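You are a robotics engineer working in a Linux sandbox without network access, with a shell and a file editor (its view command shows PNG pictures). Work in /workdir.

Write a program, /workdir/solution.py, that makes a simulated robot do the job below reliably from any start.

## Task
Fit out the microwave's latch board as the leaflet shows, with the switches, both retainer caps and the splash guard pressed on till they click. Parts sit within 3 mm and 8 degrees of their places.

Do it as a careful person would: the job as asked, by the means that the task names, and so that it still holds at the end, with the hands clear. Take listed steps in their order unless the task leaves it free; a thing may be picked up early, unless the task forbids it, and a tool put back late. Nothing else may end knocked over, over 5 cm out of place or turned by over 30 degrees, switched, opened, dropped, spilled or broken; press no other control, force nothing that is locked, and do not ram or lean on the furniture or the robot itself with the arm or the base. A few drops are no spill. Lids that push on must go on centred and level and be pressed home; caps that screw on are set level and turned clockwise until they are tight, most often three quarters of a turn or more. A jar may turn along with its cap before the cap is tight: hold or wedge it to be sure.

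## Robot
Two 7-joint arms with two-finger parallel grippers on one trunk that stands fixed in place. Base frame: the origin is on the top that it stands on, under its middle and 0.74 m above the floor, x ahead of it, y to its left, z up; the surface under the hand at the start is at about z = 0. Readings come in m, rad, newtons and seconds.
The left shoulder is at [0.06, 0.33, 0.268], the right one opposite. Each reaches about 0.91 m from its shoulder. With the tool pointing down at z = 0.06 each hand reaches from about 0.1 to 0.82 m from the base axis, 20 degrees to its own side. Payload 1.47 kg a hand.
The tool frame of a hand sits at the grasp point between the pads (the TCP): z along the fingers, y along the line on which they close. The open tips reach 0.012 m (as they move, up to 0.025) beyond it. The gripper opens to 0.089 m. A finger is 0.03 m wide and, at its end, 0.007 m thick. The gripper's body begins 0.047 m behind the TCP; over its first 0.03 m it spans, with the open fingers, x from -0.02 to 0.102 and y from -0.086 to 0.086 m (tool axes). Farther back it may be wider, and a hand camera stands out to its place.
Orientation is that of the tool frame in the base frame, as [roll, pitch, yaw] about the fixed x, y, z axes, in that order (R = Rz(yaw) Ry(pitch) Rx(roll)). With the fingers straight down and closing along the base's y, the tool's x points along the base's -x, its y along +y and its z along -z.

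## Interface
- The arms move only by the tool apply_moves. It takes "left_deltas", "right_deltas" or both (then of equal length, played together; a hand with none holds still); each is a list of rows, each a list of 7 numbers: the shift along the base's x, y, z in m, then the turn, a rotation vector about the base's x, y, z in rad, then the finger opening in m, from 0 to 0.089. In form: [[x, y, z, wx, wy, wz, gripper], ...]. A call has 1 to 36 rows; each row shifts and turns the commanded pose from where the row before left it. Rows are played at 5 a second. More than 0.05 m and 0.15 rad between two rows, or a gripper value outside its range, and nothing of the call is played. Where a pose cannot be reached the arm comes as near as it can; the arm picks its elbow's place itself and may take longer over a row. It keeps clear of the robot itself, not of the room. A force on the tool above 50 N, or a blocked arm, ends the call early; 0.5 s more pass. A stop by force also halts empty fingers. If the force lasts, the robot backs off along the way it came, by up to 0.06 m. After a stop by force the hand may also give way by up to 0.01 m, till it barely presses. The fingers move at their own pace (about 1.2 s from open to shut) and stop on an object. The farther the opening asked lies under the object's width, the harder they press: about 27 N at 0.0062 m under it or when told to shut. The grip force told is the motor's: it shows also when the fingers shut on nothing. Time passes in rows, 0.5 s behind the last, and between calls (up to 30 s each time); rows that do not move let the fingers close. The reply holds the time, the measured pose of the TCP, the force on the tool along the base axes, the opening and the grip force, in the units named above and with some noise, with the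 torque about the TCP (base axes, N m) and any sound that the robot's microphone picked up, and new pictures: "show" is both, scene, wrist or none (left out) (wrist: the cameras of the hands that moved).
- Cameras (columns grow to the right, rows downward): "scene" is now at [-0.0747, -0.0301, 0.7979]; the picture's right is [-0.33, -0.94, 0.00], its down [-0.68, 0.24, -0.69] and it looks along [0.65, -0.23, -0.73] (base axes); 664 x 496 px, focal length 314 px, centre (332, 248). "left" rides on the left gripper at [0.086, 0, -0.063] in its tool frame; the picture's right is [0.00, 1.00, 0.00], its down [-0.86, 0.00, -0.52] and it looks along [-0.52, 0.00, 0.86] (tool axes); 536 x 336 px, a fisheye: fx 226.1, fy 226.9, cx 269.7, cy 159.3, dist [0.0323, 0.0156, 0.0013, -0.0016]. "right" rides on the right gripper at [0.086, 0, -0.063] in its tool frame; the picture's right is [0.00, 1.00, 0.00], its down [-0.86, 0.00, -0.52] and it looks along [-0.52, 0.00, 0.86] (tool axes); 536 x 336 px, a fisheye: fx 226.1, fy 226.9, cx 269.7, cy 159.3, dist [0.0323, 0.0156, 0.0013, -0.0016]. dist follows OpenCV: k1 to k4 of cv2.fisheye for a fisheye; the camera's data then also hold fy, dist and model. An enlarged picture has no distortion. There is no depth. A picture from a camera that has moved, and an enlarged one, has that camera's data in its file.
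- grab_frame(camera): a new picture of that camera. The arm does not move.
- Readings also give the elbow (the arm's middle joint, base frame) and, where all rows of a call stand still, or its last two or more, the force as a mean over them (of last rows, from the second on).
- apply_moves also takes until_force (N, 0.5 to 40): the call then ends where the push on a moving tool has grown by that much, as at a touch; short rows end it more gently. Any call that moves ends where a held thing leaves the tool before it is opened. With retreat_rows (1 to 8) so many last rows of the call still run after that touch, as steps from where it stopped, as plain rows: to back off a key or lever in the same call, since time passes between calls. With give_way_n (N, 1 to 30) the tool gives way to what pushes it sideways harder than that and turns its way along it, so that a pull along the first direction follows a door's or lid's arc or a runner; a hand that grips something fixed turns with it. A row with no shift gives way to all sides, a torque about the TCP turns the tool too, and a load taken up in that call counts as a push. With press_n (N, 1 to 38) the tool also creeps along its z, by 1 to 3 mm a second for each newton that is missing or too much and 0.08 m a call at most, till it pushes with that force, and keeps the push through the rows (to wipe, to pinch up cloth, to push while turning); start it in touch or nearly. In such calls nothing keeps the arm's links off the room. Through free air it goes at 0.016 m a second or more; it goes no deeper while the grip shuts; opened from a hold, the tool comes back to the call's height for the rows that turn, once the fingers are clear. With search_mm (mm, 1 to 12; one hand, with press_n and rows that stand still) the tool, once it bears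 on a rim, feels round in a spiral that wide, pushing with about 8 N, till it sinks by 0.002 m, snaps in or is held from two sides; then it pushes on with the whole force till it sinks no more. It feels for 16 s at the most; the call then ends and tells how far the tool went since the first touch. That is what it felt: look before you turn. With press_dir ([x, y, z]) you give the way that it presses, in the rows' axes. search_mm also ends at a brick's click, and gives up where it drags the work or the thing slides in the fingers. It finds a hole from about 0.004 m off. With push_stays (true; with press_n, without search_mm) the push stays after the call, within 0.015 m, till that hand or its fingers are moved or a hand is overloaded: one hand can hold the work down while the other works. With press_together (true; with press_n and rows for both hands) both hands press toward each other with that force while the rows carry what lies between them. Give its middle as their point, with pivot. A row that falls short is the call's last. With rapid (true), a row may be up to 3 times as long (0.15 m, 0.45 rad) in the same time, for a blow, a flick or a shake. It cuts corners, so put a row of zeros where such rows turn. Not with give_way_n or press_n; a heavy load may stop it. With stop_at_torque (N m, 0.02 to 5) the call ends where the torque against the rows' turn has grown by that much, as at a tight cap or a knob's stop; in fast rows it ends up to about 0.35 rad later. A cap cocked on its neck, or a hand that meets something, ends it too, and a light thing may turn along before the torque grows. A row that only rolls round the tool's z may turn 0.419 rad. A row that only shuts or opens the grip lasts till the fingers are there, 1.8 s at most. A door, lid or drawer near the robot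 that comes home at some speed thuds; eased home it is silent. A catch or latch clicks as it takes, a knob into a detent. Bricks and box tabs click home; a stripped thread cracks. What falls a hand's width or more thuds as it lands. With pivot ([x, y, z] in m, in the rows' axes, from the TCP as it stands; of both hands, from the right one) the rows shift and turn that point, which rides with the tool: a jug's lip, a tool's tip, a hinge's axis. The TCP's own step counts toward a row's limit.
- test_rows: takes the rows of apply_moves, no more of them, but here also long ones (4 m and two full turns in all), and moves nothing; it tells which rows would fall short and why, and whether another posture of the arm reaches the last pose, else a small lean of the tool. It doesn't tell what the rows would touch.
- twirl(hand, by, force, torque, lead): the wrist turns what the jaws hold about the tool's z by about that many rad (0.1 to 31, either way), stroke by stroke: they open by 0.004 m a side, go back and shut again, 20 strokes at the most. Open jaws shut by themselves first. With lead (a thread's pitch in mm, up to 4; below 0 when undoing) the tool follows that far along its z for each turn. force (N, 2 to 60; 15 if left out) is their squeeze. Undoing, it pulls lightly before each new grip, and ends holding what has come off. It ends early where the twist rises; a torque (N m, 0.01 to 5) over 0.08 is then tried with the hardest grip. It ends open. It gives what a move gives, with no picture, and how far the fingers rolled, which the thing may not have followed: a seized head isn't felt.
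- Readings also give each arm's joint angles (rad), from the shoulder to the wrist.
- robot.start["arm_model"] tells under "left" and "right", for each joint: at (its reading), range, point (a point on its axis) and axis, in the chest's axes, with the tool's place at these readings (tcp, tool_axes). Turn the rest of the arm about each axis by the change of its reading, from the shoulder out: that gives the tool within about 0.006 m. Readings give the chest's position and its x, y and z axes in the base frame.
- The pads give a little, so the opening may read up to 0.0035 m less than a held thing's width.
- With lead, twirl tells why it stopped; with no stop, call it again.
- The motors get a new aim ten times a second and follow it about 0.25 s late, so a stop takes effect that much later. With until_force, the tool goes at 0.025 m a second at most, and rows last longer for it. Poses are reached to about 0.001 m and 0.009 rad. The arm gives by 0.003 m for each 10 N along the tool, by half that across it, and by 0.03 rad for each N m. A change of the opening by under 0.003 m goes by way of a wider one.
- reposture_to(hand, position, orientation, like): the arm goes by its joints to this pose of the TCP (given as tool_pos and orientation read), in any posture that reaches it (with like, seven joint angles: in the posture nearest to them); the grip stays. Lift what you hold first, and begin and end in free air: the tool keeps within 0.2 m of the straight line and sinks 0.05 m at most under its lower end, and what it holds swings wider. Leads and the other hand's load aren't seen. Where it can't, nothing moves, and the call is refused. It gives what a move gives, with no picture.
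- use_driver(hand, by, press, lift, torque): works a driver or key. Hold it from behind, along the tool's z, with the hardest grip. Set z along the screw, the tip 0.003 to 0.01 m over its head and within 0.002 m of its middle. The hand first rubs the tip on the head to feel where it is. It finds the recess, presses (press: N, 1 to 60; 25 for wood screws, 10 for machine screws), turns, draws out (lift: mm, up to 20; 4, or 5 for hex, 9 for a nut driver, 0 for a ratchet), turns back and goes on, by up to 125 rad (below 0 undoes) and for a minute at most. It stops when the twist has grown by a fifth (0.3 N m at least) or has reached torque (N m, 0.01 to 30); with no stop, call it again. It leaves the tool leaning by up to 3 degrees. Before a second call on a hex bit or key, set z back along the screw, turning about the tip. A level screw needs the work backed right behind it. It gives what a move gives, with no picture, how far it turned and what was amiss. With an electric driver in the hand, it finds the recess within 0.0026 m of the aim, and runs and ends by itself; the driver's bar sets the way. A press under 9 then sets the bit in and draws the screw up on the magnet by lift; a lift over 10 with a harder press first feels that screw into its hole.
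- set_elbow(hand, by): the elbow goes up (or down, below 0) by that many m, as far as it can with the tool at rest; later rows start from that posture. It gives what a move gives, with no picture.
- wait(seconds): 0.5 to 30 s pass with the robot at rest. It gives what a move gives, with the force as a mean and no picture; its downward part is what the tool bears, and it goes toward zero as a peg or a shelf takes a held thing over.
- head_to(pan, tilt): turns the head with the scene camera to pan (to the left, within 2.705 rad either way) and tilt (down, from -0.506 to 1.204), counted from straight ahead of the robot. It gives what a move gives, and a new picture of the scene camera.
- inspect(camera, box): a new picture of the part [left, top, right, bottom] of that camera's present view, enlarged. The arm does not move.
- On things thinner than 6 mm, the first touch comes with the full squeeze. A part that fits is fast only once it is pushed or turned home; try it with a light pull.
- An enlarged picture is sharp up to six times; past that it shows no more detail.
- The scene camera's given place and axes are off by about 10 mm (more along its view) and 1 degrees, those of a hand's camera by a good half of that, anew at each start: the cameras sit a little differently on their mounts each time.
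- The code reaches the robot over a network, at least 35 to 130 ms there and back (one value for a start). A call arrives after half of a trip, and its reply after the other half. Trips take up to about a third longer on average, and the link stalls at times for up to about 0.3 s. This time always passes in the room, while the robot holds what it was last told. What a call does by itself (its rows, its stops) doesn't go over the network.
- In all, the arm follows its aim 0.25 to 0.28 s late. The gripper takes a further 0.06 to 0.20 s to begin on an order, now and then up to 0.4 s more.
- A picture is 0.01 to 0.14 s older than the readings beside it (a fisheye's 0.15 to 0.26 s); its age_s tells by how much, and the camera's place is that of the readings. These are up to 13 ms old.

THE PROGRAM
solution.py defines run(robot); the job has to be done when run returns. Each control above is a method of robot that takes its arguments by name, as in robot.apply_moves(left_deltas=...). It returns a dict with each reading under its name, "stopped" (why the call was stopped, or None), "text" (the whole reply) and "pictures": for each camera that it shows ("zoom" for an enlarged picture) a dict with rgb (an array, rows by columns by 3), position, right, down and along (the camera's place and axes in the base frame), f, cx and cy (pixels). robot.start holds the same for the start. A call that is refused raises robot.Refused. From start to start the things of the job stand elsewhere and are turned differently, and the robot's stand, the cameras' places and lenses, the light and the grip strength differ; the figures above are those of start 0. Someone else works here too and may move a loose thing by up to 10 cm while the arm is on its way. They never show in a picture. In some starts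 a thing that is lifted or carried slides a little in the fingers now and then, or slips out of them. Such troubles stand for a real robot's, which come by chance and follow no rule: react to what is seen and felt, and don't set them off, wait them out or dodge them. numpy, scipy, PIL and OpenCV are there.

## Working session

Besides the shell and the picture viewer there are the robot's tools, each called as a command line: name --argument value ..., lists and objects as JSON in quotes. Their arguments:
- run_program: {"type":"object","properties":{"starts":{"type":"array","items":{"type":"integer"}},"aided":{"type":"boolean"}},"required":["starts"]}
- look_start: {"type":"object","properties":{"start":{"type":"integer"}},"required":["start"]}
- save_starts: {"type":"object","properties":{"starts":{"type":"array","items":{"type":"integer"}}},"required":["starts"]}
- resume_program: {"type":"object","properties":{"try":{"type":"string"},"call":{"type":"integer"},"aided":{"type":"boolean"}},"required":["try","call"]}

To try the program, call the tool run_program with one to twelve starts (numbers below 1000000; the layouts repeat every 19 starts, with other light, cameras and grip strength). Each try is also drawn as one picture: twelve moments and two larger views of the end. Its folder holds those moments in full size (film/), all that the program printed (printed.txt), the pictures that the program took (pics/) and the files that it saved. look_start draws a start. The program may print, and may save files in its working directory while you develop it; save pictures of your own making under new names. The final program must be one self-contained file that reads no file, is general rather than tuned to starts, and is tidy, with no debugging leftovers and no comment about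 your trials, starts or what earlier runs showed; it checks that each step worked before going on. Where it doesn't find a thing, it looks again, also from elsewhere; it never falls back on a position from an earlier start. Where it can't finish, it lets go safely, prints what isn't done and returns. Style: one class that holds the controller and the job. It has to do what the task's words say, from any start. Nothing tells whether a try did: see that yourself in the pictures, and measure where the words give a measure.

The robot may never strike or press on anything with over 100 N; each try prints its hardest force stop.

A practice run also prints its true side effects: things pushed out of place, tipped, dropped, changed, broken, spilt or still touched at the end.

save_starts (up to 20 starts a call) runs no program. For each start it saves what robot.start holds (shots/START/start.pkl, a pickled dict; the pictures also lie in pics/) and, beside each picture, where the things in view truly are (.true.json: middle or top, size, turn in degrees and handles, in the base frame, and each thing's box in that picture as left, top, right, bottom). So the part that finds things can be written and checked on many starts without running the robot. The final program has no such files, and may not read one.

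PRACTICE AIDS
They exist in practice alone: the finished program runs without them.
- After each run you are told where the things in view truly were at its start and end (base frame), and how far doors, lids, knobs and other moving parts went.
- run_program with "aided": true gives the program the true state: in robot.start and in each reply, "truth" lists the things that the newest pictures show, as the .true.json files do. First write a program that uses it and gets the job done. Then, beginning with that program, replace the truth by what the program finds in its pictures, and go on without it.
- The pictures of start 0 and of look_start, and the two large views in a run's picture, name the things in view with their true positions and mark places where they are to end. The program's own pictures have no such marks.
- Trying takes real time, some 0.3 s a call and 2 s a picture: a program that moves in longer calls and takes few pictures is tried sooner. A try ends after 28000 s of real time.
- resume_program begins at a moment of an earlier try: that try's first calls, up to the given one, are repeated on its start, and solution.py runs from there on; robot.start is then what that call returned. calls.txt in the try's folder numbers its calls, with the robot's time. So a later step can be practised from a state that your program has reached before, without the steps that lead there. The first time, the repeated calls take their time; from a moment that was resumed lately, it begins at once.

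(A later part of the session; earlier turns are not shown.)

```bash
cd /workdir && cat build.sh && wc -l src/*.py && cat src/a_geometry.py src/b_things.py
```

```text
#!/bin/bash
# build.sh [tail]  -> job.py (the real program) and solution.py (job.py plus an optional dev tail)
cd /workdir
cat src/[a-z]_*.py > job.py
if [ -n "$1" ]; then cat job.py dev/$1.py > solution.py; else cp job.py solution.py; fi
  234 src/a_geometry.py
  123 src/b_things.py
  235 src/c_vision.py
  219 src/d_parts.py
  120 src/e_grips.py
  257 src/m_motion.py
 1188 total
"""Fit out a microwave's latch board: three switches, two levers, two caps and the splash guard.

The head camera finds the board, the leaflet stand and the loose parts. The hand cameras are
calibrated on the board and measure each part by fitting its shape to close-up pictures. A part
that lies badly is first laid down upright in a free place. Each part is then put on under force
control, pressed till it clicks, and looked at again in its place.

Lengths are metres, except in the shape tables, which are in millimetres. A pose is a 4x4 matrix.
"""
from functools import lru_cache
from itertools import product
from types import SimpleNamespace as Record

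import cv2
import numpy as np
from scipy.spatial import ConvexHull
from scipy.spatial.transform import Rotation

MM = 0.001
DEG = np.pi / 180
EX, EY, EZ = np.eye(3)


# ---------------------------------------------------------------- poses

def unit(v):
    return v / (np.linalg.norm(v, axis=-1, keepdims=True) + 1e-12)


def pose(position=(0, 0, 0), turn=(0, 0, 0)):
    """A pose from a position and either a rotation vector or a rotation matrix."""
    turn = np.array(turn, float)
    result = np.eye(4)
    result[:3, :3] = cv2.Rodrigues(turn)[0] if turn.ndim == 1 else turn
    result[:3, 3] = position
    return result


def twist(six):
    return pose(six[:3], six[3:6])


def inverse(a):
    return pose(-a[:3, :3].T @ a[:3, 3], a[:3, :3].T)


def apply(a, points):
    return points @ a[:3, :3].T + a[:3, 3]


def shifted(a, by):
    return pose(by) @ a


def turn_between(a, b):
    """The rotation vector, in base axes, that turns pose a into pose b."""
    return Rotation.from_matrix(b[:3, :3] @ a[:3, :3].T).as_rotvec()


def angle(u, v):
    return np.arccos(np.clip(unit(u) @ unit(v), -1, 1))


def swing(u, v):
    """The shortest rotation vector that takes direction u to direction v."""
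    axis = np.cross(u, v)
    if np.linalg.norm(axis) < 1e-7:
        axis = np.cross(u, EY)
    return unit(axis) * angle(u, v)


def heading(yaw):
    return np.array([np.cos(yaw), np.sin(yaw), 0])


def wrap(a):
    return (a + np.pi) % (2 * np.pi) - np.pi


def tool_pose(position, yaw, lean=(0, 0, 0)):
    """The fingers point down, the camera stands out toward yaw, and then the whole hand leans."""
    return pose(position, lean) @ pose(turn=yaw * EZ) @ np.diag([1.0, -1, -1, 1])


def yaw_and_lean(tool):
    lean = swing(-EZ, tool[:3, 2])
    ahead = pose(turn=-lean)[:3, :3] @ tool[:3, 0]
    return np.arctan2(ahead[1], ahead[0]), lean


# ---------------------------------------------------------------- shapes

def box(x0, x1, y0, y1, z0, z1, bevel=0.0, paint="body", kind="box"):
    return Record(kind=kind, lo=np.array([x0, y0, z0]) * MM, hi=np.array([x1, y1, z1]) * MM,
                  bevel=bevel * MM, paint=paint)


def cylinder(x, y, radius, z0, z1, bevel=0.0, paint="body", kind="cylinder"):
    return box(x - radius, x + radius, y - radius, y + radius, z0, z1, bevel, paint, kind)


def hole(x, y, radius, z0, z1):
    return cylinder(x, y, radius, z0, z1, kind="hole")


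def solids(shape):
    return [s for s in shape if s.kind != "hole"]


def distance(shape, points):
    """The signed distance of points from a shape."""
    result = np.full(points.shape[:-1], np.inf)
    for s in solids(shape):
        centred = np.abs(points - (s.lo + s.hi) / 2)
        gap = centred - (s.hi - s.lo) / 2
        if s.kind == "cylinder":
            gap[..., 0] = np.hypot(centred[..., 0], centred[..., 1]) - (s.hi[0] - s.lo[0]) / 2
            gap[..., 1] = -1
        outside = np.sqrt((np.maximum(gap, 0) ** 2).sum(-1))
        result = np.minimum(result, outside + np.minimum(gap.max(-1), 0))
    return result


def hidden(shape, points, eye):
    """Which of the points the shape hides from the eye."""
    ray = eye - points
    ray = np.where(np.abs(ray) < 1e-9, 1e-9, ray)
    result = np.zeros(len(points), bool)
    for s in solids(shape):
        a, b = (s.lo - points) / ray, (s.hi - points) / ray
        enter, leave = np.minimum(a, b).max(1), np.maximum(a, b).min(1)
        if s.kind == "cylinder":
            start, way = (points - (s.lo + s.hi) / 2)[:, :2], ray[:, :2]
            square, cross = (way ** 2).sum(1), (start * way).sum(1)
            excess = (start ** 2).sum(1) - ((s.hi[0] - s.lo[0]) / 2) ** 2
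            root = np.sqrt(np.maximum(cross ** 2 - square * excess, 0))
            enter = np.maximum(enter, (-cross - root) / square)
            leave = np.minimum(leave, (-cross + root) / square)
        result |= (leave > np.maximum(enter, 0) + 1e-9) & (enter < 1)
    return result


def grid(lo, hi, step):
    spans = [np.linspace(a, b, int(np.ceil((b - a) / step - 1e-9)) + 1) for a, b in zip(lo, hi)]
    return np.stack(np.meshgrid(*spans, indexing="ij"), -1).reshape(-1, len(spans))


def skin(shape, step):
    """Points on the surfaces of a shape's solids, about step apart."""
    points = []
    for s in solids(shape):
        if s.kind == "box":
            inner = grid(s.lo, s.hi, step)
            points.append(inner[(np.isclose(inner, s.lo) | np.isclose(inner, s.hi)).any(1)])
        else:
            radius = (s.hi[0] - s.lo[0]) / 2
            count = 4 * max(4, int(np.ceil(np.pi * radius / 2 / step)))
            ring = np.array([heading(a) for a in np.arange(count) * 2 * np.pi / count]) * radius
            for axial in grid(s.lo + [radius, radius, 0], s.hi - [radius, radius, 0], step):
                points += [axial + ring, axial[None]]
    return np.vstack(points)


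def corners(shape):
    """The corners of a shape's convex hull."""
    points = skin(shape, 1.0)
    return points[ConvexHull(points).vertices]


def edge_points(shape, step):
    """Samples along a shape's edges: place, tangent, and the normals of the two faces that meet."""
    rows = []

    def add(place, tangent, first, second, bevel, is_hole):
        ones = np.ones((len(place), 1))
        rows.append(np.hstack([place, tangent * ones, first * ones, second * ones,
                               bevel * ones, is_hole * ones]))

    for s in shape:
        middle, half = (s.lo + s.hi) / 2, (s.hi - s.lo) / 2
        if s.kind == "box":
            for along, u, v in product(range(3), (-1, 1), (-1, 1)):
                if half[along] > 0.75 * MM:
                    count = max(2, int(2 * half[along] / step))
                    tangent, first, second = np.roll(np.eye(3), -along, 0) * [[1], [u], [v]]
                    share = np.linspace(-1, 1, count + 2)[1:-1, None]
                    add(middle + half * (share * tangent + first + second),
                        tangent, first, second, s.bevel, False)
        else:
            count = max(12, int(2 * np.pi * half[0] / step))
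            ring = np.array([heading(a) for a in np.arange(count) * 2 * np.pi / count])
            for end in (-EZ, EZ):
                add(middle + half * (ring + end), np.cross(EZ, ring), end,
                    -ring if s.kind == "hole" else ring, s.bevel, s.kind == "hole")
    rows = np.vstack(rows)
    place, first, second, is_hole = rows[:, :3], rows[:, 6:9], rows[:, 9:12], rows[:, 13] > 0
    thin = 0.1 * MM
    buried = ((distance(shape, place + thin * (first - second / 2)) < 0)
              | (distance(shape, place + thin * (second - first / 2)) < 0))
    at_surface = ((distance(shape, place - thin * first) < 0)
                  & (distance(shape, place + thin * first) > 0))
    return rows[np.where(is_hole, at_surface, ~buried)]


def model(shape, step):
    return Record(shape=shape, step=step, edges=edge_points(shape, step), corners=corners(shape))


def visible_edges(thing, eye):
    """The edge samples of a model that show from the eye: places, tangents and outward normals."""
    rows = [thing.edges]
    for s in thing.shape:
        middle, half = (s.lo + s.hi) / 2, (s.hi - s.lo) / 2
        toward = (eye - middle) * [1, 1, 0]
        sine = half[0] / (np.linalg.norm(toward) + 1e-9)
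        if s.kind == "cylinder" and half[2] > MM and sine < 1:
            toward = unit(toward)
            share = np.linspace(-1, 1, max(2, int(2 * half[2] / thing.step)) + 2)[1:-1, None]
            for side in (-1, 1):
                out = toward * sine + side * np.cross(EZ, toward) * np.sqrt(1 - sine ** 2)
                rest = np.r_[EZ, unit(out + 0.3 * toward), unit(out - 0.3 * toward), 0, 0]
                rows.append(np.hstack([middle + half * (out + share * EZ),
                                       np.tile(rest, (len(share), 1))]))
    rows = np.vstack(rows)
    facing = np.stack([(rows[:, k:k + 3] * (eye - rows[:, :3])).sum(1) > 0 for k in (6, 9)], 1)
    keep = np.where(rows[:, 13] > 0, facing[:, 0], facing.any(1))
    place, tangent, first, second, bevel, is_hole = np.split(rows[keep], [3, 6, 9, 12, 13], 1)
    rim = ~facing[keep].all(1)
    both = first + second * (1 - is_hole)
    out = unit(np.cross(tangent, eye - place))
    out *= np.where((out * both).sum(1, keepdims=True) < 0, -1, 1)
    seen = ~hidden(thing.shape, place + 0.1 * MM * both, eye)
    place = place + bevel * (np.where(rim[:, None], out, both * 0.707) - both)
    return Record(place=place[seen], tangent=tangent[seen], out=out[seen], rim=rim[seen])


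# ---------------------------------------------------------------- the things of the job

# The latch board's frame lies in the middle of its plate's top, with x toward the rail.
PLATE_HEIGHT = 0.030
STATIONS = (-66, 0, 66)
LEVER_POSTS = (-40, 33)
PLATE = [box(-40, 40, -95.9, 95.9, -4.25, 0), box(36.9, 40, -95.9, 95.9, 0, 6, 0.5)]
FIXTURE = [box(-49.6, 49.6, -114.7, 114.7, -18, -4.25)]
FIXTURE += [cylinder(x, y, 3.45, -4.25, -2.45) for x, y in product((-41, 41), (-106, 106))]
STUDS = [cylinder(14, y, 3, 0, 16.7) for y in LEVER_POSTS]
STUDS += [cylinder(-17.7, y, 2.6, 0, 11.5) for y in (-36, 36)]
STUDS += [s for y in STATIONS for s in (
    cylinder(-10.3, y - 15.4, 1.3, 0, 7.5), cylinder(-19.9, y + 6.9, 1.3, 0, 7.5),
    box(-21, -9.2, y - 21.5, y - 18.7, 0, 4.2), box(21.3, 24.7, y - 4, y + 4, 0, 5.1))]
JOB_BOARD = [box(-62, 158, -225, 225, -30, -18)]
BOARD = model(PLATE + FIXTURE, 3 * MM)

# The leaflet stand's frame lies in the middle of the sheet's lower edge, with x to the reader.
STAND_HALF_WIDTH, STAND_DEPTH, STAND_HEIGHT, STAND_LEAN = 0.21, 0.193, 0.265, 0.152

# A part's frame lies in its underside, with the axes of the board when the part is in its place.
SWITCH = [box(-7.95, 7.95, -13.95, 13.95, 0, 10.1), box(7.95, 10, 1.8, 5.8, 2.7, 7.4, 0.4, "white"),
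          hole(4.8, -11.1, 1.86, 0, 10.1), hole(-4.8, 11.1, 1.86, 0, 10.1)]
SWITCH += [box(x - 0.3, x + 0.3, 13.95, 22.8, 2.7, 7.4, paint="brass") for x in (-4.5, 4.5)]
HUB = [cylinder(0, 0, 7.05, 0, 9.5, 0.5), hole(0, 0, 3.4, 0, 9.5)]
SHORT_LEVER = HUB + [box(-4, 4, -30.3, 0, 0, 8.5, 0.4), box(-14.9, -4, -29.2, -23, 0.1, 8.4, 0.6)]
LONG_LEVER = HUB + [box(-4, 4, -37, 37, 0, 8.5, 0.4)]
LONG_LEVER += [box(-14.8, -4, y, y + 6, 0.1, 8.4, 0.6) for y in (-36, 30)]
CAP = [cylinder(0, 0, 7.4, 0, 10.2, 0.5), cylinder(0, 0, 5.9, 10.2, 11.5, 0.3), hole(0, 0, 4.3, 0, 7)]
GUARD = [box(-13.6, 13.6, -87.8, 87.8, 12.3, 15, 0.3), box(-13.6, -12, -87.8, 87.8, 0.3, 12.3, 0.3),
         box(-3.7, 2.9, -25, 25, 15, 26.8, 0.6)]
GUARD += [s for y in (-36, 36) for s in (cylinder(-0.55, y, 5.55, 0.2, 12.3, 0.3),
                                         hole(-0.55, y, 4.1, 0.2, 11))]


def stand_distance(points):
    """About how far points, given in the stand's frame, are from the leaflet stand."""
    x, y, z = np.moveaxis(points, -1, 0)
    along = np.clip((z * STAND_HEIGHT - x * STAND_LEAN) / (STAND_HEIGHT ** 2 + STAND_LEAN ** 2), 0, 1)
    gap = np.hypot(x + along * STAND_LEAN, z - along * STAND_HEIGHT)
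    within = (x * STAND_HEIGHT + z * STAND_LEAN < 0) & (z < STAND_HEIGHT) & (x > -STAND_DEPTH)
    return np.hypot(np.where(within, 0, gap), np.maximum(np.abs(y) - STAND_HALF_WIDTH, 0))


# ---------------------------------------------------------------- the hand

OPEN = 0.089
CAMERA_MOUNT = pose([0.086, 0, -0.063],
                    Rotation.from_matrix([[0, -0.8557, -0.5175], [1, 0, 0], [0, -0.5175, 0.8557]]).as_matrix())


def tip_reach(opening):
    """How far the fingertips reach beyond the grasp point."""
    return np.interp(opening, [0.024, 0.04, 0.06, 0.075, OPEN], [0.0252, 0.024, 0.0213, 0.0175, 0.012])


def finger_shape(inner, outer):
    """The room that the fingers sweep between two openings, in the tool's frame."""
    near, far = inner / 2 / MM, outer / 2 / MM
    tip, back = tip_reach(inner) / MM, tip_reach(outer) / MM
    shape = []
    for half_width, start, end, low, high in ((15.2, near, far + 6.6, back - 41, tip),
                                              (9, near + 3, far + 13.3, back - 41, tip - 8),
                                              (12, near + 3, far + 20, back - 58, tip - 40),
                                              (9, near, far + 36, back - 75, tip - 53),
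                                              (9, near, far + 52, back - 95, tip - 63)):
        shape += [box(-half_width, half_width, start, end, low, high),
                  box(-half_width, half_width, -end, -start, low, high)]
    return shape


HAND_BODY = [box(-24, 24, -50, 50, -80, -37), box(-39, 39, -54, 54, -190, -70),
             box(70, 110, -20, 20, -103, -60), box(30, 80, -8, 8, -125, -80),
             box(-62, -30, -21, 21, -127, -74)]


@lru_cache
def hand_skin(opening_mm):
    """Points on the hand, with the room that its fingers take up to that opening."""
    return skin(HAND_BODY + finger_shape(0, opening_mm * MM), 0.03)


# ---------------------------------------------------------------- the arm

def arm_frames(arm, joints):
    """Each joint's point and axis, and the tool's pose, at these joint angles."""
    frame, points, axes = arm.chest, [], []
    for point, axis, turned in zip(arm.points, arm.axes, joints - arm.zero):
        points.append(apply(frame, point))
        axes.append(frame[:3, :3] @ axis)
        turn = cv2.Rodrigues(axis * turned)[0]
        frame = frame @ pose(point - turn @ point, turn)
    return np.array(points), np.array(axes), frame @ arm.tool


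def solve_arm(arm, joints, goal, first_free=0):
    """The nearest joint angles that put the tool at the goal, or None. Rows move the arm that way."""
    joints = np.array(joints, float)
    for _ in range(16):
        points, axes, tool = arm_frames(arm, joints)
        error = np.r_[goal[:3, 3] - tool[:3, 3], 0.3 * turn_between(tool, goal)]
        if np.abs(error).max() < MM:
            free = ((joints > arm.limits[:, 0] + 0.06) & (joints < arm.limits[:, 1] - 0.06)).all()
            return joints if free and np.linalg.norm(points[5] - points[0]) < 0.63 else None
        slopes = np.vstack([np.cross(axes, tool[:3, 3] - points).T, 0.3 * axes.T])[:, first_free:]
        change = slopes.T @ np.linalg.solve(slopes @ slopes.T + 2e-5 * np.eye(6), error)
        joints[first_free:] += change * min(1, 0.45 / np.abs(change).max())
    return None


def arm_balls(arm, joints):
    """The centres and radii of balls that cover the arm, with the housings beside its joints."""
    points, axes, tool = arm_frames(arm, joints)
    shoulder, elbow, wrist = points[0], points[3], points[5]
    housing = -0.075 * arm.side * axes[1]
    centres = [*np.linspace(shoulder, points[2], 8)[1:],
               *(np.linspace(shoulder, points[2], 8)[:4] + housing),
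               *(elbow + k * axes[3] for k in (-0.055, 0.055)),
               *np.linspace(wrist + axes[4] * ((elbow - wrist) @ axes[4]), wrist, 8),
               *(wrist + k * axes[5] for k in (-0.04, 0.04)), tool[:3, 3] - 0.24 * tool[:3, 2]]
    return np.array(centres), np.array([0.06] * 13 + [0.055] * 8 + [0.048] * 3)
```

```bash
cd /workdir && cat src/c_vision.py src/d_parts.py
```

```text
# ---------------------------------------------------------------- pictures

def camera_of(picture):
    axes = np.array([picture["right"], picture["down"], picture["along"]]).T
    return pose(picture["position"], Rotation.from_matrix(axes).as_matrix())


def view_of(picture, camera, tool=None, opening=None):
    """A picture without distortion, with its camera's pose and the pose of the hand that bears it."""
    image = np.asarray(picture["rgb"], np.float32)
    return Record(image=cv2.GaussianBlur(image, (0, 0), 0.8), camera=camera, focal=picture["f"],
                  centre=np.array([picture["cx"], picture["cy"]]), tool=tool, opening=opening)


def project(view, points):
    local = (points - view.camera[:3, 3]) @ view.camera[:3, :3]
    return local[..., :2] / np.maximum(local[..., 2:], 1e-3) * view.focal + view.centre


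def rays(view, pixels):
    flat = (pixels - view.centre) / view.focal
    return unit(np.concatenate([flat, np.ones_like(flat[..., :1])], -1) @ view.camera[:3, :3].T)


def on_level(view, pixels, height):
    """Where the rays through these pixels meet a level plane."""
    eye, way = view.camera[:3, 3], rays(view, pixels)
    return eye + way * (height - eye[2]) / np.minimum(way[..., 2:], -1e-3)


def fisheye_pixel(lens, local):
    off_axis = np.hypot(local[0], local[1]) + 1e-9
    theta = np.arctan2(off_axis, local[2])
    bent = theta * np.polyval([*lens["dist"][::-1], 1], theta ** 2)
    return np.array([lens["cx"], lens["cy"]]) + np.array([lens["f"], lens["fy"]]) * bent * local[:2] / off_axis


def in_picture(view, pixels, margin=0):
    return ((pixels >= margin) & (pixels < np.array(view.image.shape[1::-1]) - 1 - margin)).all(-1)


def sample(image, pixels):
    """The image's values at an array of pixel places, interpolated."""
    flat = pixels.reshape(-1, 2).astype(np.float32)
    padded = np.resize(flat, (len(flat) // 1024 + 1, 1024, 2))
    values = cv2.remap(image, padded, None, cv2.INTER_LINEAR, borderMode=cv2.BORDER_REPLICATE)
    return values.reshape(-1, *image.shape[2:])[:len(flat)].reshape(*pixels.shape[:-1], *image.shape[2:])


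def behind_hand(view, points):
    """Which of the points the camera's own hand hides."""
    if view.tool is None:
        return np.zeros(len(points), bool)
    into_tool = inverse(view.tool)
    hand = finger_shape(view.opening, view.opening) + HAND_BODY[:1]
    return hidden(hand, apply(into_tool, points), apply(into_tool, view.camera[:3, 3]))


def level_grid(frame, lo, hi, step):
    """A grid of base points in the xy plane of a frame; rows run along its x, columns along its y."""
    x, y = np.meshgrid(*(np.arange(a, b + step / 2, step) for a, b in zip(lo, hi)), indexing="ij")
    return apply(frame, np.stack([x, y, 0 * x], -1))


def normal_steps(view, points, tangents):
    """The pixels of points on edges, and the unit steps across those edges in the picture."""
    pixels = project(view, points)
    along = unit(project(view, points + 0.1 * MM * tangents) - pixels)
    return pixels, along[..., ::-1] * [1, -1]


def edge_contrast(view, points, tangents, step=1.0):
    """How much the colour changes across the edges at these points."""
    pixels, across = normal_steps(view, points, tangents)
    change = sample(view.image, pixels + step * across) - sample(view.image, pixels - step * across)
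    return np.linalg.norm(change, axis=-1) * in_picture(view, pixels)


def match_edges(thing, where, view, reach):
    """For each visible edge sample of a model, the nearest strong edge within reach pixels."""
    edges = visible_edges(thing, apply(inverse(where), view.camera[:3, 3]))
    points = apply(where, edges.place)
    pixels, across = normal_steps(view, points, edges.tangent @ where[:3, :3].T)
    keep = in_picture(view, pixels, reach + 3) & ~behind_hand(view, points)
    pixels, across = pixels[keep], across[keep]
    offsets = np.arange(-reach - 1.5, reach + 1.6, 0.5)
    line = pixels[:, None] + offsets[:, None] * across[:, None]
    along = across[:, None, ::-1] * [1, -1]
    profile = sum(sample(view.image, line + k * along) for k in (-1.5, 0, 1.5)) / 3
    slope = np.linalg.norm(profile[:, 2:] - profile[:, :-2], axis=2)
    left, middle, right = slope[:, :-2], slope[:, 1:-1], slope[:, 2:]
    offsets = offsets[2:-2]
    merit = middle * ((middle >= right) & (middle > left)) * np.exp(-(offsets / reach) ** 2)
    best = np.arange(len(pixels)), merit.argmax(1)
    curve = np.minimum(left[best] - 2 * middle[best] + right[best], -1e-6)
    found = merit[best] > 0
    miss = offsets[best[1]] + 0.25 * (left[best] - right[best]) / curve * found
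    return Record(place=edges.place[keep], across=across, hit=pixels + miss[:, None] * across,
                  miss=miss, strength=middle[best] * found, rim=edges.rim[keep])


def edge_misses(view, where, match):
    return ((project(view, apply(where, match.place)) - match.hit) * match.across).sum(1)


def robust_step(misses, state, trust, spread, scale, rounds=3):
    """Refines a state so that misses(state) is small; spread is each entry's prior deviation."""
    prior = np.diag(3 / np.asarray(spread, float) ** 2)
    start, first = state, misses(state)
    slopes = np.stack([(misses(state + 1e-6 * e) - first) / 1e-6 for e in np.eye(len(state))], 1)
    for _ in range(rounds):
        miss = first + slopes @ (state - start)
        weight = trust / (1 + (miss / scale) ** 2)
        state = state - np.linalg.solve(slopes.T @ (slopes * weight[:, None]) + prior,
                                        slopes.T @ (weight * miss) + prior @ state)
    return state


def fit_edges(thing, where, views, reaches, spread, about=None):
    """Moves a model's pose till its edges lie on those of the pictures.

    The reaches are lengths on the thing. The pose shifts and turns along the axes of the frame about.
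    """
    about = where if about is None else about
    rest = inverse(about) @ where
    state = np.zeros(6)
    for reach in reaches:
        where = about @ twist(state) @ rest
        sizes = [reach * v.focal / np.linalg.norm(where[:3, 3] - v.camera[:3, 3]) + 1 for v in views]
        matches = [match_edges(thing, where, v, size) for v, size in zip(views, sizes)]
        trust = np.concatenate([np.minimum(m.strength / 8, 1) ** 2 for m in matches])

        def misses(s):
            return np.concatenate([edge_misses(v, about @ twist(s) @ rest, m) for v, m in zip(views, matches)])

        state = robust_step(misses, state, trust, spread, max(0.6, np.mean(sizes) / 4))
    return about @ twist(state) @ rest


# ---------------------------------------------------------------- finding the board and the stand

def match_board(view, around, reach, yaws, step, margin):
    """The board's likeliest level pose near a point, and how well the picture fits it (1 at best)."""
    outline = FIXTURE[0].hi[:2] + margin
    flat = level_grid(pose(), -outline, outline, step)
    template = np.zeros(flat.shape, np.float32) + (120, 125, 120)
    for shape, colour in ((JOB_BOARD, (75, 105, 135)), (FIXTURE, (60, 62, 70)), (PLATE, (220, 210, 190))):
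        template[((flat >= shape[0].lo) & (flat <= shape[0].hi))[..., :2].all(-1)] = colour
    template = cv2.GaussianBlur(template.astype(np.float32), (0, 0), 1)
    best = (-1, None)
    for yaw in yaws:
        points = level_grid(pose(around, yaw * EZ), -outline - reach, outline + reach, step)
        image = sample(view.image, project(view, points))
        _, score, _, (column, row) = cv2.minMaxLoc(cv2.matchTemplate(image, template, cv2.TM_CCOEFF_NORMED))
        if score > best[0]:
            corner = pose(points[row, column], yaw * EZ)
            best = (score, corner @ pose([*outline, 0]))
    return best


def match_board_closely(view, board):
    """Where the board seems to be in a hand camera's view, whose height may be off too."""
    yaws = np.arctan2(board[1, 0], board[0, 0]) + np.arange(-4, 4.1, 1.6) * DEG
    return max((match_board(view, board[:3, 3] + lift * EZ, 0.05, yaws, 1.5 * MM, 0.006)
                for lift in np.arange(-24, 25, 4) * MM), key=lambda found: found[0])


def stand_lines():
    """Points and tangents along the edges of the stand that show from above and behind."""
    points, tangents = [], []
    side, top, back = STAND_HALF_WIDTH * EY, np.array([-STAND_LEAN, 0, STAND_HEIGHT]), -STAND_DEPTH * EX
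    lines = [(-side, side), (top - side, top + side), (back - side, back + side)]
    lines += [(s, s + end) for s in (side, -side) for end in (top, back)]
    for a, b in lines:
        points.append(np.linspace(a, b, 18)[1:-1])
        tangents.append(np.tile(unit(b - a), (16, 1)))
    return np.vstack(points), np.vstack(tangents)


def match_stand(view, board):
    """The leaflet stand's likeliest pose behind the board, and the share of its edges that show."""
    points, tangents = stand_lines()
    lo, hi, steps = np.array([-0.2, -0.3, -0.15]), np.array([-0.05, 0.3, 0.15]), np.array([6 * MM, 8 * MM, 0.025])
    for width in (2.0, 1.0):
        trials = grid(lo / steps, hi / steps, 1) * steps
        scores = np.zeros(len(trials))
        for yaw in np.unique(trials[:, 2]):
            these = trials[:, 2] == yaw
            turned = board @ pose(-PLATE_HEIGHT * EZ, yaw * EZ)
            moved = apply(turned, points) + ((trials[these] * [1, 1, 0]) @ board[:3, :3].T)[:, None]
            contrast = edge_contrast(view, moved, tangents @ turned[:3, :3].T, width)
            scores[these] = np.minimum(contrast / 40, 1).mean(1)
        best = trials[scores.argmax()]
        lo, hi, steps = best - 1.5 * steps, best + 1.5 * steps, steps / 3
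    return scores.max(), board @ pose([best[0], best[1], -PLATE_HEIGHT], best[2] * EZ)


def fit_mount(found, mount, board, board_is_free):
    """Fits a hand camera's mount, its focal length and the board's pose to (view, rough board pose) pairs.

    Each view's pose may also be off a little by itself, as the readings are.
    """
    views = [v for v, _ in found]
    focals = [v.focal for v in views]
    loose = [0.03, 0.03, 0.0004, 0.0005, 0.0005, 0.1] if board_is_free else [1e-4] * 6
    spread = [0.008] * 3 + [0.015] * 3 + loose + [0.002] + ([0.2 * MM] * 3 + [0.001] * 3) * len(views)

    def place(state):
        for k, view in enumerate(views):
            view.camera = view.tool @ twist(state[13 + 6 * k:]) @ mount @ twist(state)
            view.focal = focals[k] * (1 + state[12])
        return board @ twist(state[6:])

    marks = grid(PLATE[0].lo * [1, 1, 0], PLATE[0].hi, 0.04)
    seen = [project(v, apply(where, marks)) for v, where in found]

    def mark_misses(state):
        where = place(state)
        return np.concatenate([(project(v, apply(where, marks)) - s).ravel() for v, s in zip(views, seen)])

    state = np.zeros(len(spread))
    for _ in range(2):
        state = robust_step(mark_misses, state, 0.1, spread, 8)
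    for reach in (12, 9, 7, 5, 3, 2, 2):
        matches = [match_edges(BOARD, place(state), v, reach) for v in views]

        def misses(state):
            where = place(state)
            return np.concatenate([edge_misses(v, where, m) for v, m in zip(views, matches)])

        trust = np.concatenate([np.minimum(m.strength / 20, 1) ** 2 for m in matches])
        state = robust_step(misses, state, trust / 4, spread, max(0.4, reach / 4))
    return mount @ twist(state), 1 + state[12], place(state), np.median(np.abs(misses(state)))


# ---------------------------------------------------------------- finding the parts

JOB_BOARD_TINT, PLATE_TINT = (0.75, 0.875, 1.02), (1.6, 1.55, 1.5)
SHADES = np.float32([[1, 0, -1], [-0.5, 1, -0.5], [1 / 3, 1 / 3, 1 / 3]]).T


def tinted(view):
    """The view with its purple cast brought out, which tells the guard and the floor from the mat."""
    purple = view.image @ np.float32([2, -4, 2])
    return Record(**{**vars(view), "image": np.dstack([view.image, cv2.GaussianBlur(purple, (0, 0), 1)])})


def match_table_edge(views, board):
    """A frame on the table's far edge, with x pointing off the table."""
    line = np.linspace(-0.4 * EY, 0.4 * EY, 60)
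    views = [tinted(v) for v in views]

    def contrast(frame):
        return np.median(np.max([edge_contrast(v, apply(frame, line), frame[:3, 1], 2.5) for v in views], 0))

    return max((board @ pose([x, 0, -PLATE_HEIGHT], yaw * EZ)
                for x, yaw in product(np.arange(0.175, 0.4, 0.003), np.arange(-0.06, 0.061, 0.01))), key=contrast)


def colour_masks(view, place, covers=()):
    """Where each of the parts' colours shows in a view, and where such a colour could not be told.

    The colours are taken relative to the mat's. Covers are (shape, pose) pairs to be disregarded.
    """
    size = view.image.shape[1::-1]
    pixels = (grid((0, 0), np.array(size) // 4 - 1, 1) + 0.5) * size / (np.array(size) // 4) - 0.5
    floor, eye = on_level(view, pixels, 0), view.camera[:3, 3]

    def behind(shape, frame):
        return hidden(shape, apply(inverse(frame), floor), apply(inverse(frame), eye))

    def full(flags):
        coarse = flags.reshape(size[0] // 4, size[1] // 4).T.astype(np.uint8)
        return cv2.resize(cv2.dilate(coarse, np.ones((3, 3))), size, interpolation=cv2.INTER_NEAREST) > 0

    sight = floor + (eye - floor) * np.minimum(np.arange(0, STAND_HEIGHT, 0.02) / eye[2], 1)[:, None, None]
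    blind = behind_hand(view, floor) | (stand_distance(apply(inverse(place.stand), sight)).min(0) < 0.008)
    for shape, frame in covers:
        blind |= behind(shape, frame)
    plate, fixture = behind(PLATE, place.board), behind(FIXTURE, place.board)
    dull = blind | (fixture & ~plate) | (apply(inverse(place.table_edge), floor)[:, 0] > -2 * MM)
    shades = np.log(cv2.GaussianBlur(view.image, (0, 0), 1) + 3) @ SHADES
    tints = np.where(plate[:, None], PLATE_TINT, np.where(behind(JOB_BOARD, place.board)[:, None], JOB_BOARD_TINT, 1))
    mat = np.median((sample(shades, pixels) - np.log(tints) @ SHADES)[~dull | dull.all()], 0)
    warmth, greenness, light = np.moveaxis(shades - mat, -1, 0)
    neutral = (np.abs(warmth) < 0.2) & (np.abs(greenness) < 0.1)
    purple = neutral & (cv2.blur(greenness, (3, 3)) < -0.016)
    blind, dull = full(blind), full(dull)
    tests = dict(red=((greenness < -0.17) & (warmth > 0.1), blind),
                 green=((greenness > 0.22) & (warmth < 0.25), blind),
                 yellow=((greenness > 0.17) & (warmth > 0.6), blind),
                 blue=((warmth < -0.5) & (light > -1.5), blind),
                 black=((purple & (light < -0.1)) | (neutral & (light < -0.6)) | ((light < -0.85) & (warmth < 0.2)), dull),
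                 grey=(purple, dull))
    return {name: (shows & ~unknown, unknown) for name, (shows, unknown) in tests.items()}


def blobs(mask, thinnest, gap=3):
    """The outlines of a mask's patches, with small gaps closed and without what is thinner than so many pixels."""
    mask = mask.astype(np.uint8)
    for operation, size in ((cv2.MORPH_CLOSE, gap), (cv2.MORPH_OPEN, thinnest)):
        mask = cv2.morphologyEx(mask, operation, cv2.getStructuringElement(cv2.MORPH_ELLIPSE, (int(size) | 1,) * 2))
    return [c[:, 0].astype(np.float32) for c in cv2.findContours(mask, cv2.RETR_EXTERNAL, cv2.CHAIN_APPROX_NONE)[0]]


def sightings(view, place, covers=()):
    """The patches in a view that may be parts, with their colours, places, areas and outlines."""
    masks, found = colour_masks(view, place, covers), []
    pixel = MM * view.focal / np.linalg.norm(place.board[:3, 3] - view.camera[:3, 3])
    for colour, (mask, unknown) in masks.items():
        thinnest, least, most = dict(grey=(12, 2200, 9000), black=(6, 60, 1500)).get(colour, (3, 90, 2500))
        for pixels in blobs(mask, thinnest * pixel, 4 * pixel):
            level = next((z for z in (PLATE_HEIGHT, 0.012)
                          if ground_room(place.board, on_level(view, pixels.mean(0), z - MM)) < 0), 0)
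            outline = on_level(view, pixels, level + (0.014 if colour == "grey" else 0.006))
            flat = (outline[:, :2] / MM).astype(np.float32)
            area, (middle, sides, turn) = cv2.contourArea(flat), cv2.minAreaRect(flat)
            if least < area < most and (100 < max(sides) < 230) == (colour == "grey"):
                found.append(Record(colour=colour, spot=np.r_[np.array(middle) * MM, outline[0, 2]],
                                    area=area * MM ** 2, outline=outline, kind=None, where=None, doubtful=False,
                                    yaw=turn * DEG + (sides[0] > sides[1]) * np.pi / 2))
    return found


def merge_sightings(found):
    """One sighting for each patch; dark patches on the guard or on a coloured part are doubtful."""
    kept = []
    for new in sorted(found, key=lambda f: (f.colour == "black", -f.area)):
        on = [old.colour for old in kept
              if cv2.pointPolygonTest(cv2.convexHull(old.outline[:, :2].astype(np.float32)), new.spot[:2], True) > -2 * MM]
        new.doubtful = new.colour == "black" and bool(on)
        if new.colour not in on:
            kept.append(new)
    return kept


def touching_planes(view, outline, unknown):
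    """The outward normals and offsets of planes through the eye that touch an outline."""
    hull = cv2.approxPolyDP(cv2.convexHull(outline), 1.5, True)[:, 0]
    sides = np.roll(hull, -1, 0) - hull
    sides = sides[np.argsort(-np.linalg.norm(sides, axis=1))[:6]]
    ways = np.vstack([[heading(a)[:2] for a in np.arange(12) * 30 * DEG], unit(sides[:, ::-1] * [1, -1])])
    touch = outline[(outline @ ways.T).argmax(0)]
    sure = in_picture(view, touch, 2) & (sample(unknown.astype(np.float32), touch + 3 * ways) == 0)
    normals = unit(np.cross(rays(view, touch + ways[:, ::-1] * [-1, 1]), rays(view, touch)))[sure]
    return np.column_stack([normals, normals @ view.camera[:3, 3]])


def fit_hull(hull, planes, around):
    """Poses in which a convex hull touches the planes, the best first."""
    middle, size = (hull.max(0) + hull.min(0)) / 2, np.linalg.norm(np.ptp(hull, axis=0))
    hull, normals, offsets = hull - middle, planes[:, :3], planes[:, 3]
    turns = Rotation.random(500, random_state=1)
    places = around + np.random.default_rng(1).normal(0, 4 * MM, (len(turns), 3))
    for scale, kept in zip(np.geomspace(size / 5, 0.7 * MM, 12), np.linspace(500, 150, 12).astype(int)):
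        corner = hull @ turns.as_matrix().transpose(0, 2, 1)
        corner = np.take_along_axis(corner, (normals @ corner.transpose(0, 2, 1)).argmax(2)[..., None], 1)
        miss = offsets - ((corner + places[:, None]) * normals).sum(2)
        slopes = np.concatenate([np.broadcast_to(normals, corner.shape), np.cross(corner, normals)], 2)
        weighted = slopes.transpose(0, 2, 1) / (1 + (miss / scale) ** 2)[:, None]
        damping = np.diag([0.1] * 3 + [(2 * scale) ** 2] * 3)
        step = np.linalg.solve(weighted @ slopes + damping, weighted @ miss[..., None])[..., 0]
        order = np.argsort(np.log1p((miss / scale) ** 2).sum(1))[:kept]
        places, turns = (places + step[:, :3])[order], (Rotation.from_rotvec(step[:, 3:]) * turns)[order]
    return [pose(p, turn) @ pose(-middle) for p, turn in zip(places, turns.as_matrix())]


def edge_support(thing, where, views):
    """How many of a model's visible edge samples lie on edges of the pictures, and how many there are."""
    shares = []
    for view in views:
        pixel = 0.5 * MM * view.focal / np.linalg.norm(where[:3, 3] - view.camera[:3, 3])
        match = match_edges(thing, where, view, pixel + 2)
        shares.append(np.minimum(match.strength / 5, 1) * np.exp(-(match.miss / (0.6 * pixel + 0.7)) ** 2))
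    shares = np.concatenate(shares)
    return shares.sum(), len(shares)


def ground_room(board, points):
    """How far points are from the table, the job board and the latch board."""
    return np.minimum(points[..., 2], distance(JOB_BOARD + FIXTURE[:1] + PLATE, apply(inverse(board), points)))


def silhouette(kind, where, view):
    """The pixels that a part's coloured body covers."""
    covered = np.zeros(view.image.shape[:2], np.uint8)
    for points in kind.lumps:
        pixels = np.clip(project(view, apply(where, points)), -4000, 4000).round().astype(np.int32)
        cv2.fillConvexPoly(covered, cv2.convexHull(pixels), 1)
    return covered > 0


def apart(kind, a, b):
    """How far apart the corners of a part are in two poses; a round part's spin does not count."""
    marks = kind.model.corners * ([0, 0, 1] if kind.round else 1)
    return np.linalg.norm(apply(a, marks) - apply(b, marks), axis=1).max()


def search_pose(kind, views, place, around, covers=()):
    """The pose of a part near a point, how well it fits the views (1 at best), and its lead over other poses."""
    planes, patches = [], []
    for view in views:
        mask, unknown = colour_masks(view, place, covers)[kind.colour]
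        pixel = view.focal / np.linalg.norm(around - view.camera[:3, 3])
        outlines = [c for c in blobs(mask, kind.thinnest * pixel)
                    if cv2.contourArea(c) > 0.15 * kind.area * pixel ** 2]
        if outlines:
            outline = min(outlines, key=lambda c: np.linalg.norm(c.mean(0) - project(view, around)))
            planes.append(touching_planes(view, outline, unknown))
            patch = cv2.fillPoly(np.zeros(mask.shape, np.uint8), [outline.astype(np.int32)], 1) > 0
            patches.append((view, patch, ~unknown))
    if len(planes) < 2 or sum(map(len, planes)) < 16:
        return None, 0, 0
    views = [tinted(v) for v in views] if kind.colour == "grey" else views

    def overlap(where):
        pairs = [(silhouette(kind, where, view) & known, patch) for view, patch, known in patches]
        return np.mean([np.count_nonzero(a & b) / np.count_nonzero(a | b) for a, b in pairs])

    def merit(where):
        matched, count = edge_support(kind.model, where, views)
        sunk = -ground_room(place.board, apply(where, kind.model.corners)).min()
        return (2 * matched / (count + 30) + overlap(where)) / 3 - 20 * max(0, sunk - 2 * MM)

    def refined(guesses, reaches):
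        fits = [fit_edges(kind.model, g, views, np.array(reaches) * MM, [3 * MM] * 3 + [0.2] * 3, g @ kind.middle)
                for g in guesses]
        return sorted(((merit(where), where) for where in fits), key=lambda fit: -fit[0])

    def distinct(poses, count):
        kept = []
        for where in poses:
            if len(kept) < count and all(apart(kind, where @ f, k) > 3 * MM for k in kept for f in kind.alike):
                kept.append(where)
        return kept

    guesses = sorted(distinct(fit_hull(kind.hull, np.vstack(planes), around), 20), key=overlap, reverse=True)
    centre, length = apply(guesses[0], kind.middle[:3, 3]), guesses[0][:3, 1]
    across = unit(np.cross(length, EZ))
    level = pose(centre, np.array([across, length, np.cross(across, length)]).T)
    rolled = [level @ pose(turn=end * EZ) @ pose(turn=roll * EY) @ inverse(kind.middle)
              for end, roll in product((0, np.pi), np.arange(16) * np.pi / 8)]
    fits = refined(distinct(guesses[:5] + rolled, 40), (3.5, 2.2))
    fits = refined(distinct([where for _, where in fits], 6), (2.0, 1.2))
    fits = refined([where @ flip for where in distinct([where for _, where in fits], 2) for flip in kind.flips],
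                   (1.2, 0.7, 0.4))
    best, where = fits[0]
    rivals = [m for m, other in fits if all(apart(kind, other @ f, where) > 4 * MM for f in kind.same)]
    if kind.round and abs(where[2, 2]) < 0.99:
        across = unit(np.cross(where[:3, 2], EZ))
        where = pose(where[:3, 3], np.array([across, np.cross(where[:3, 2], across), where[:3, 2]]).T)
    return where, best, best - max(rivals, default=0)
```

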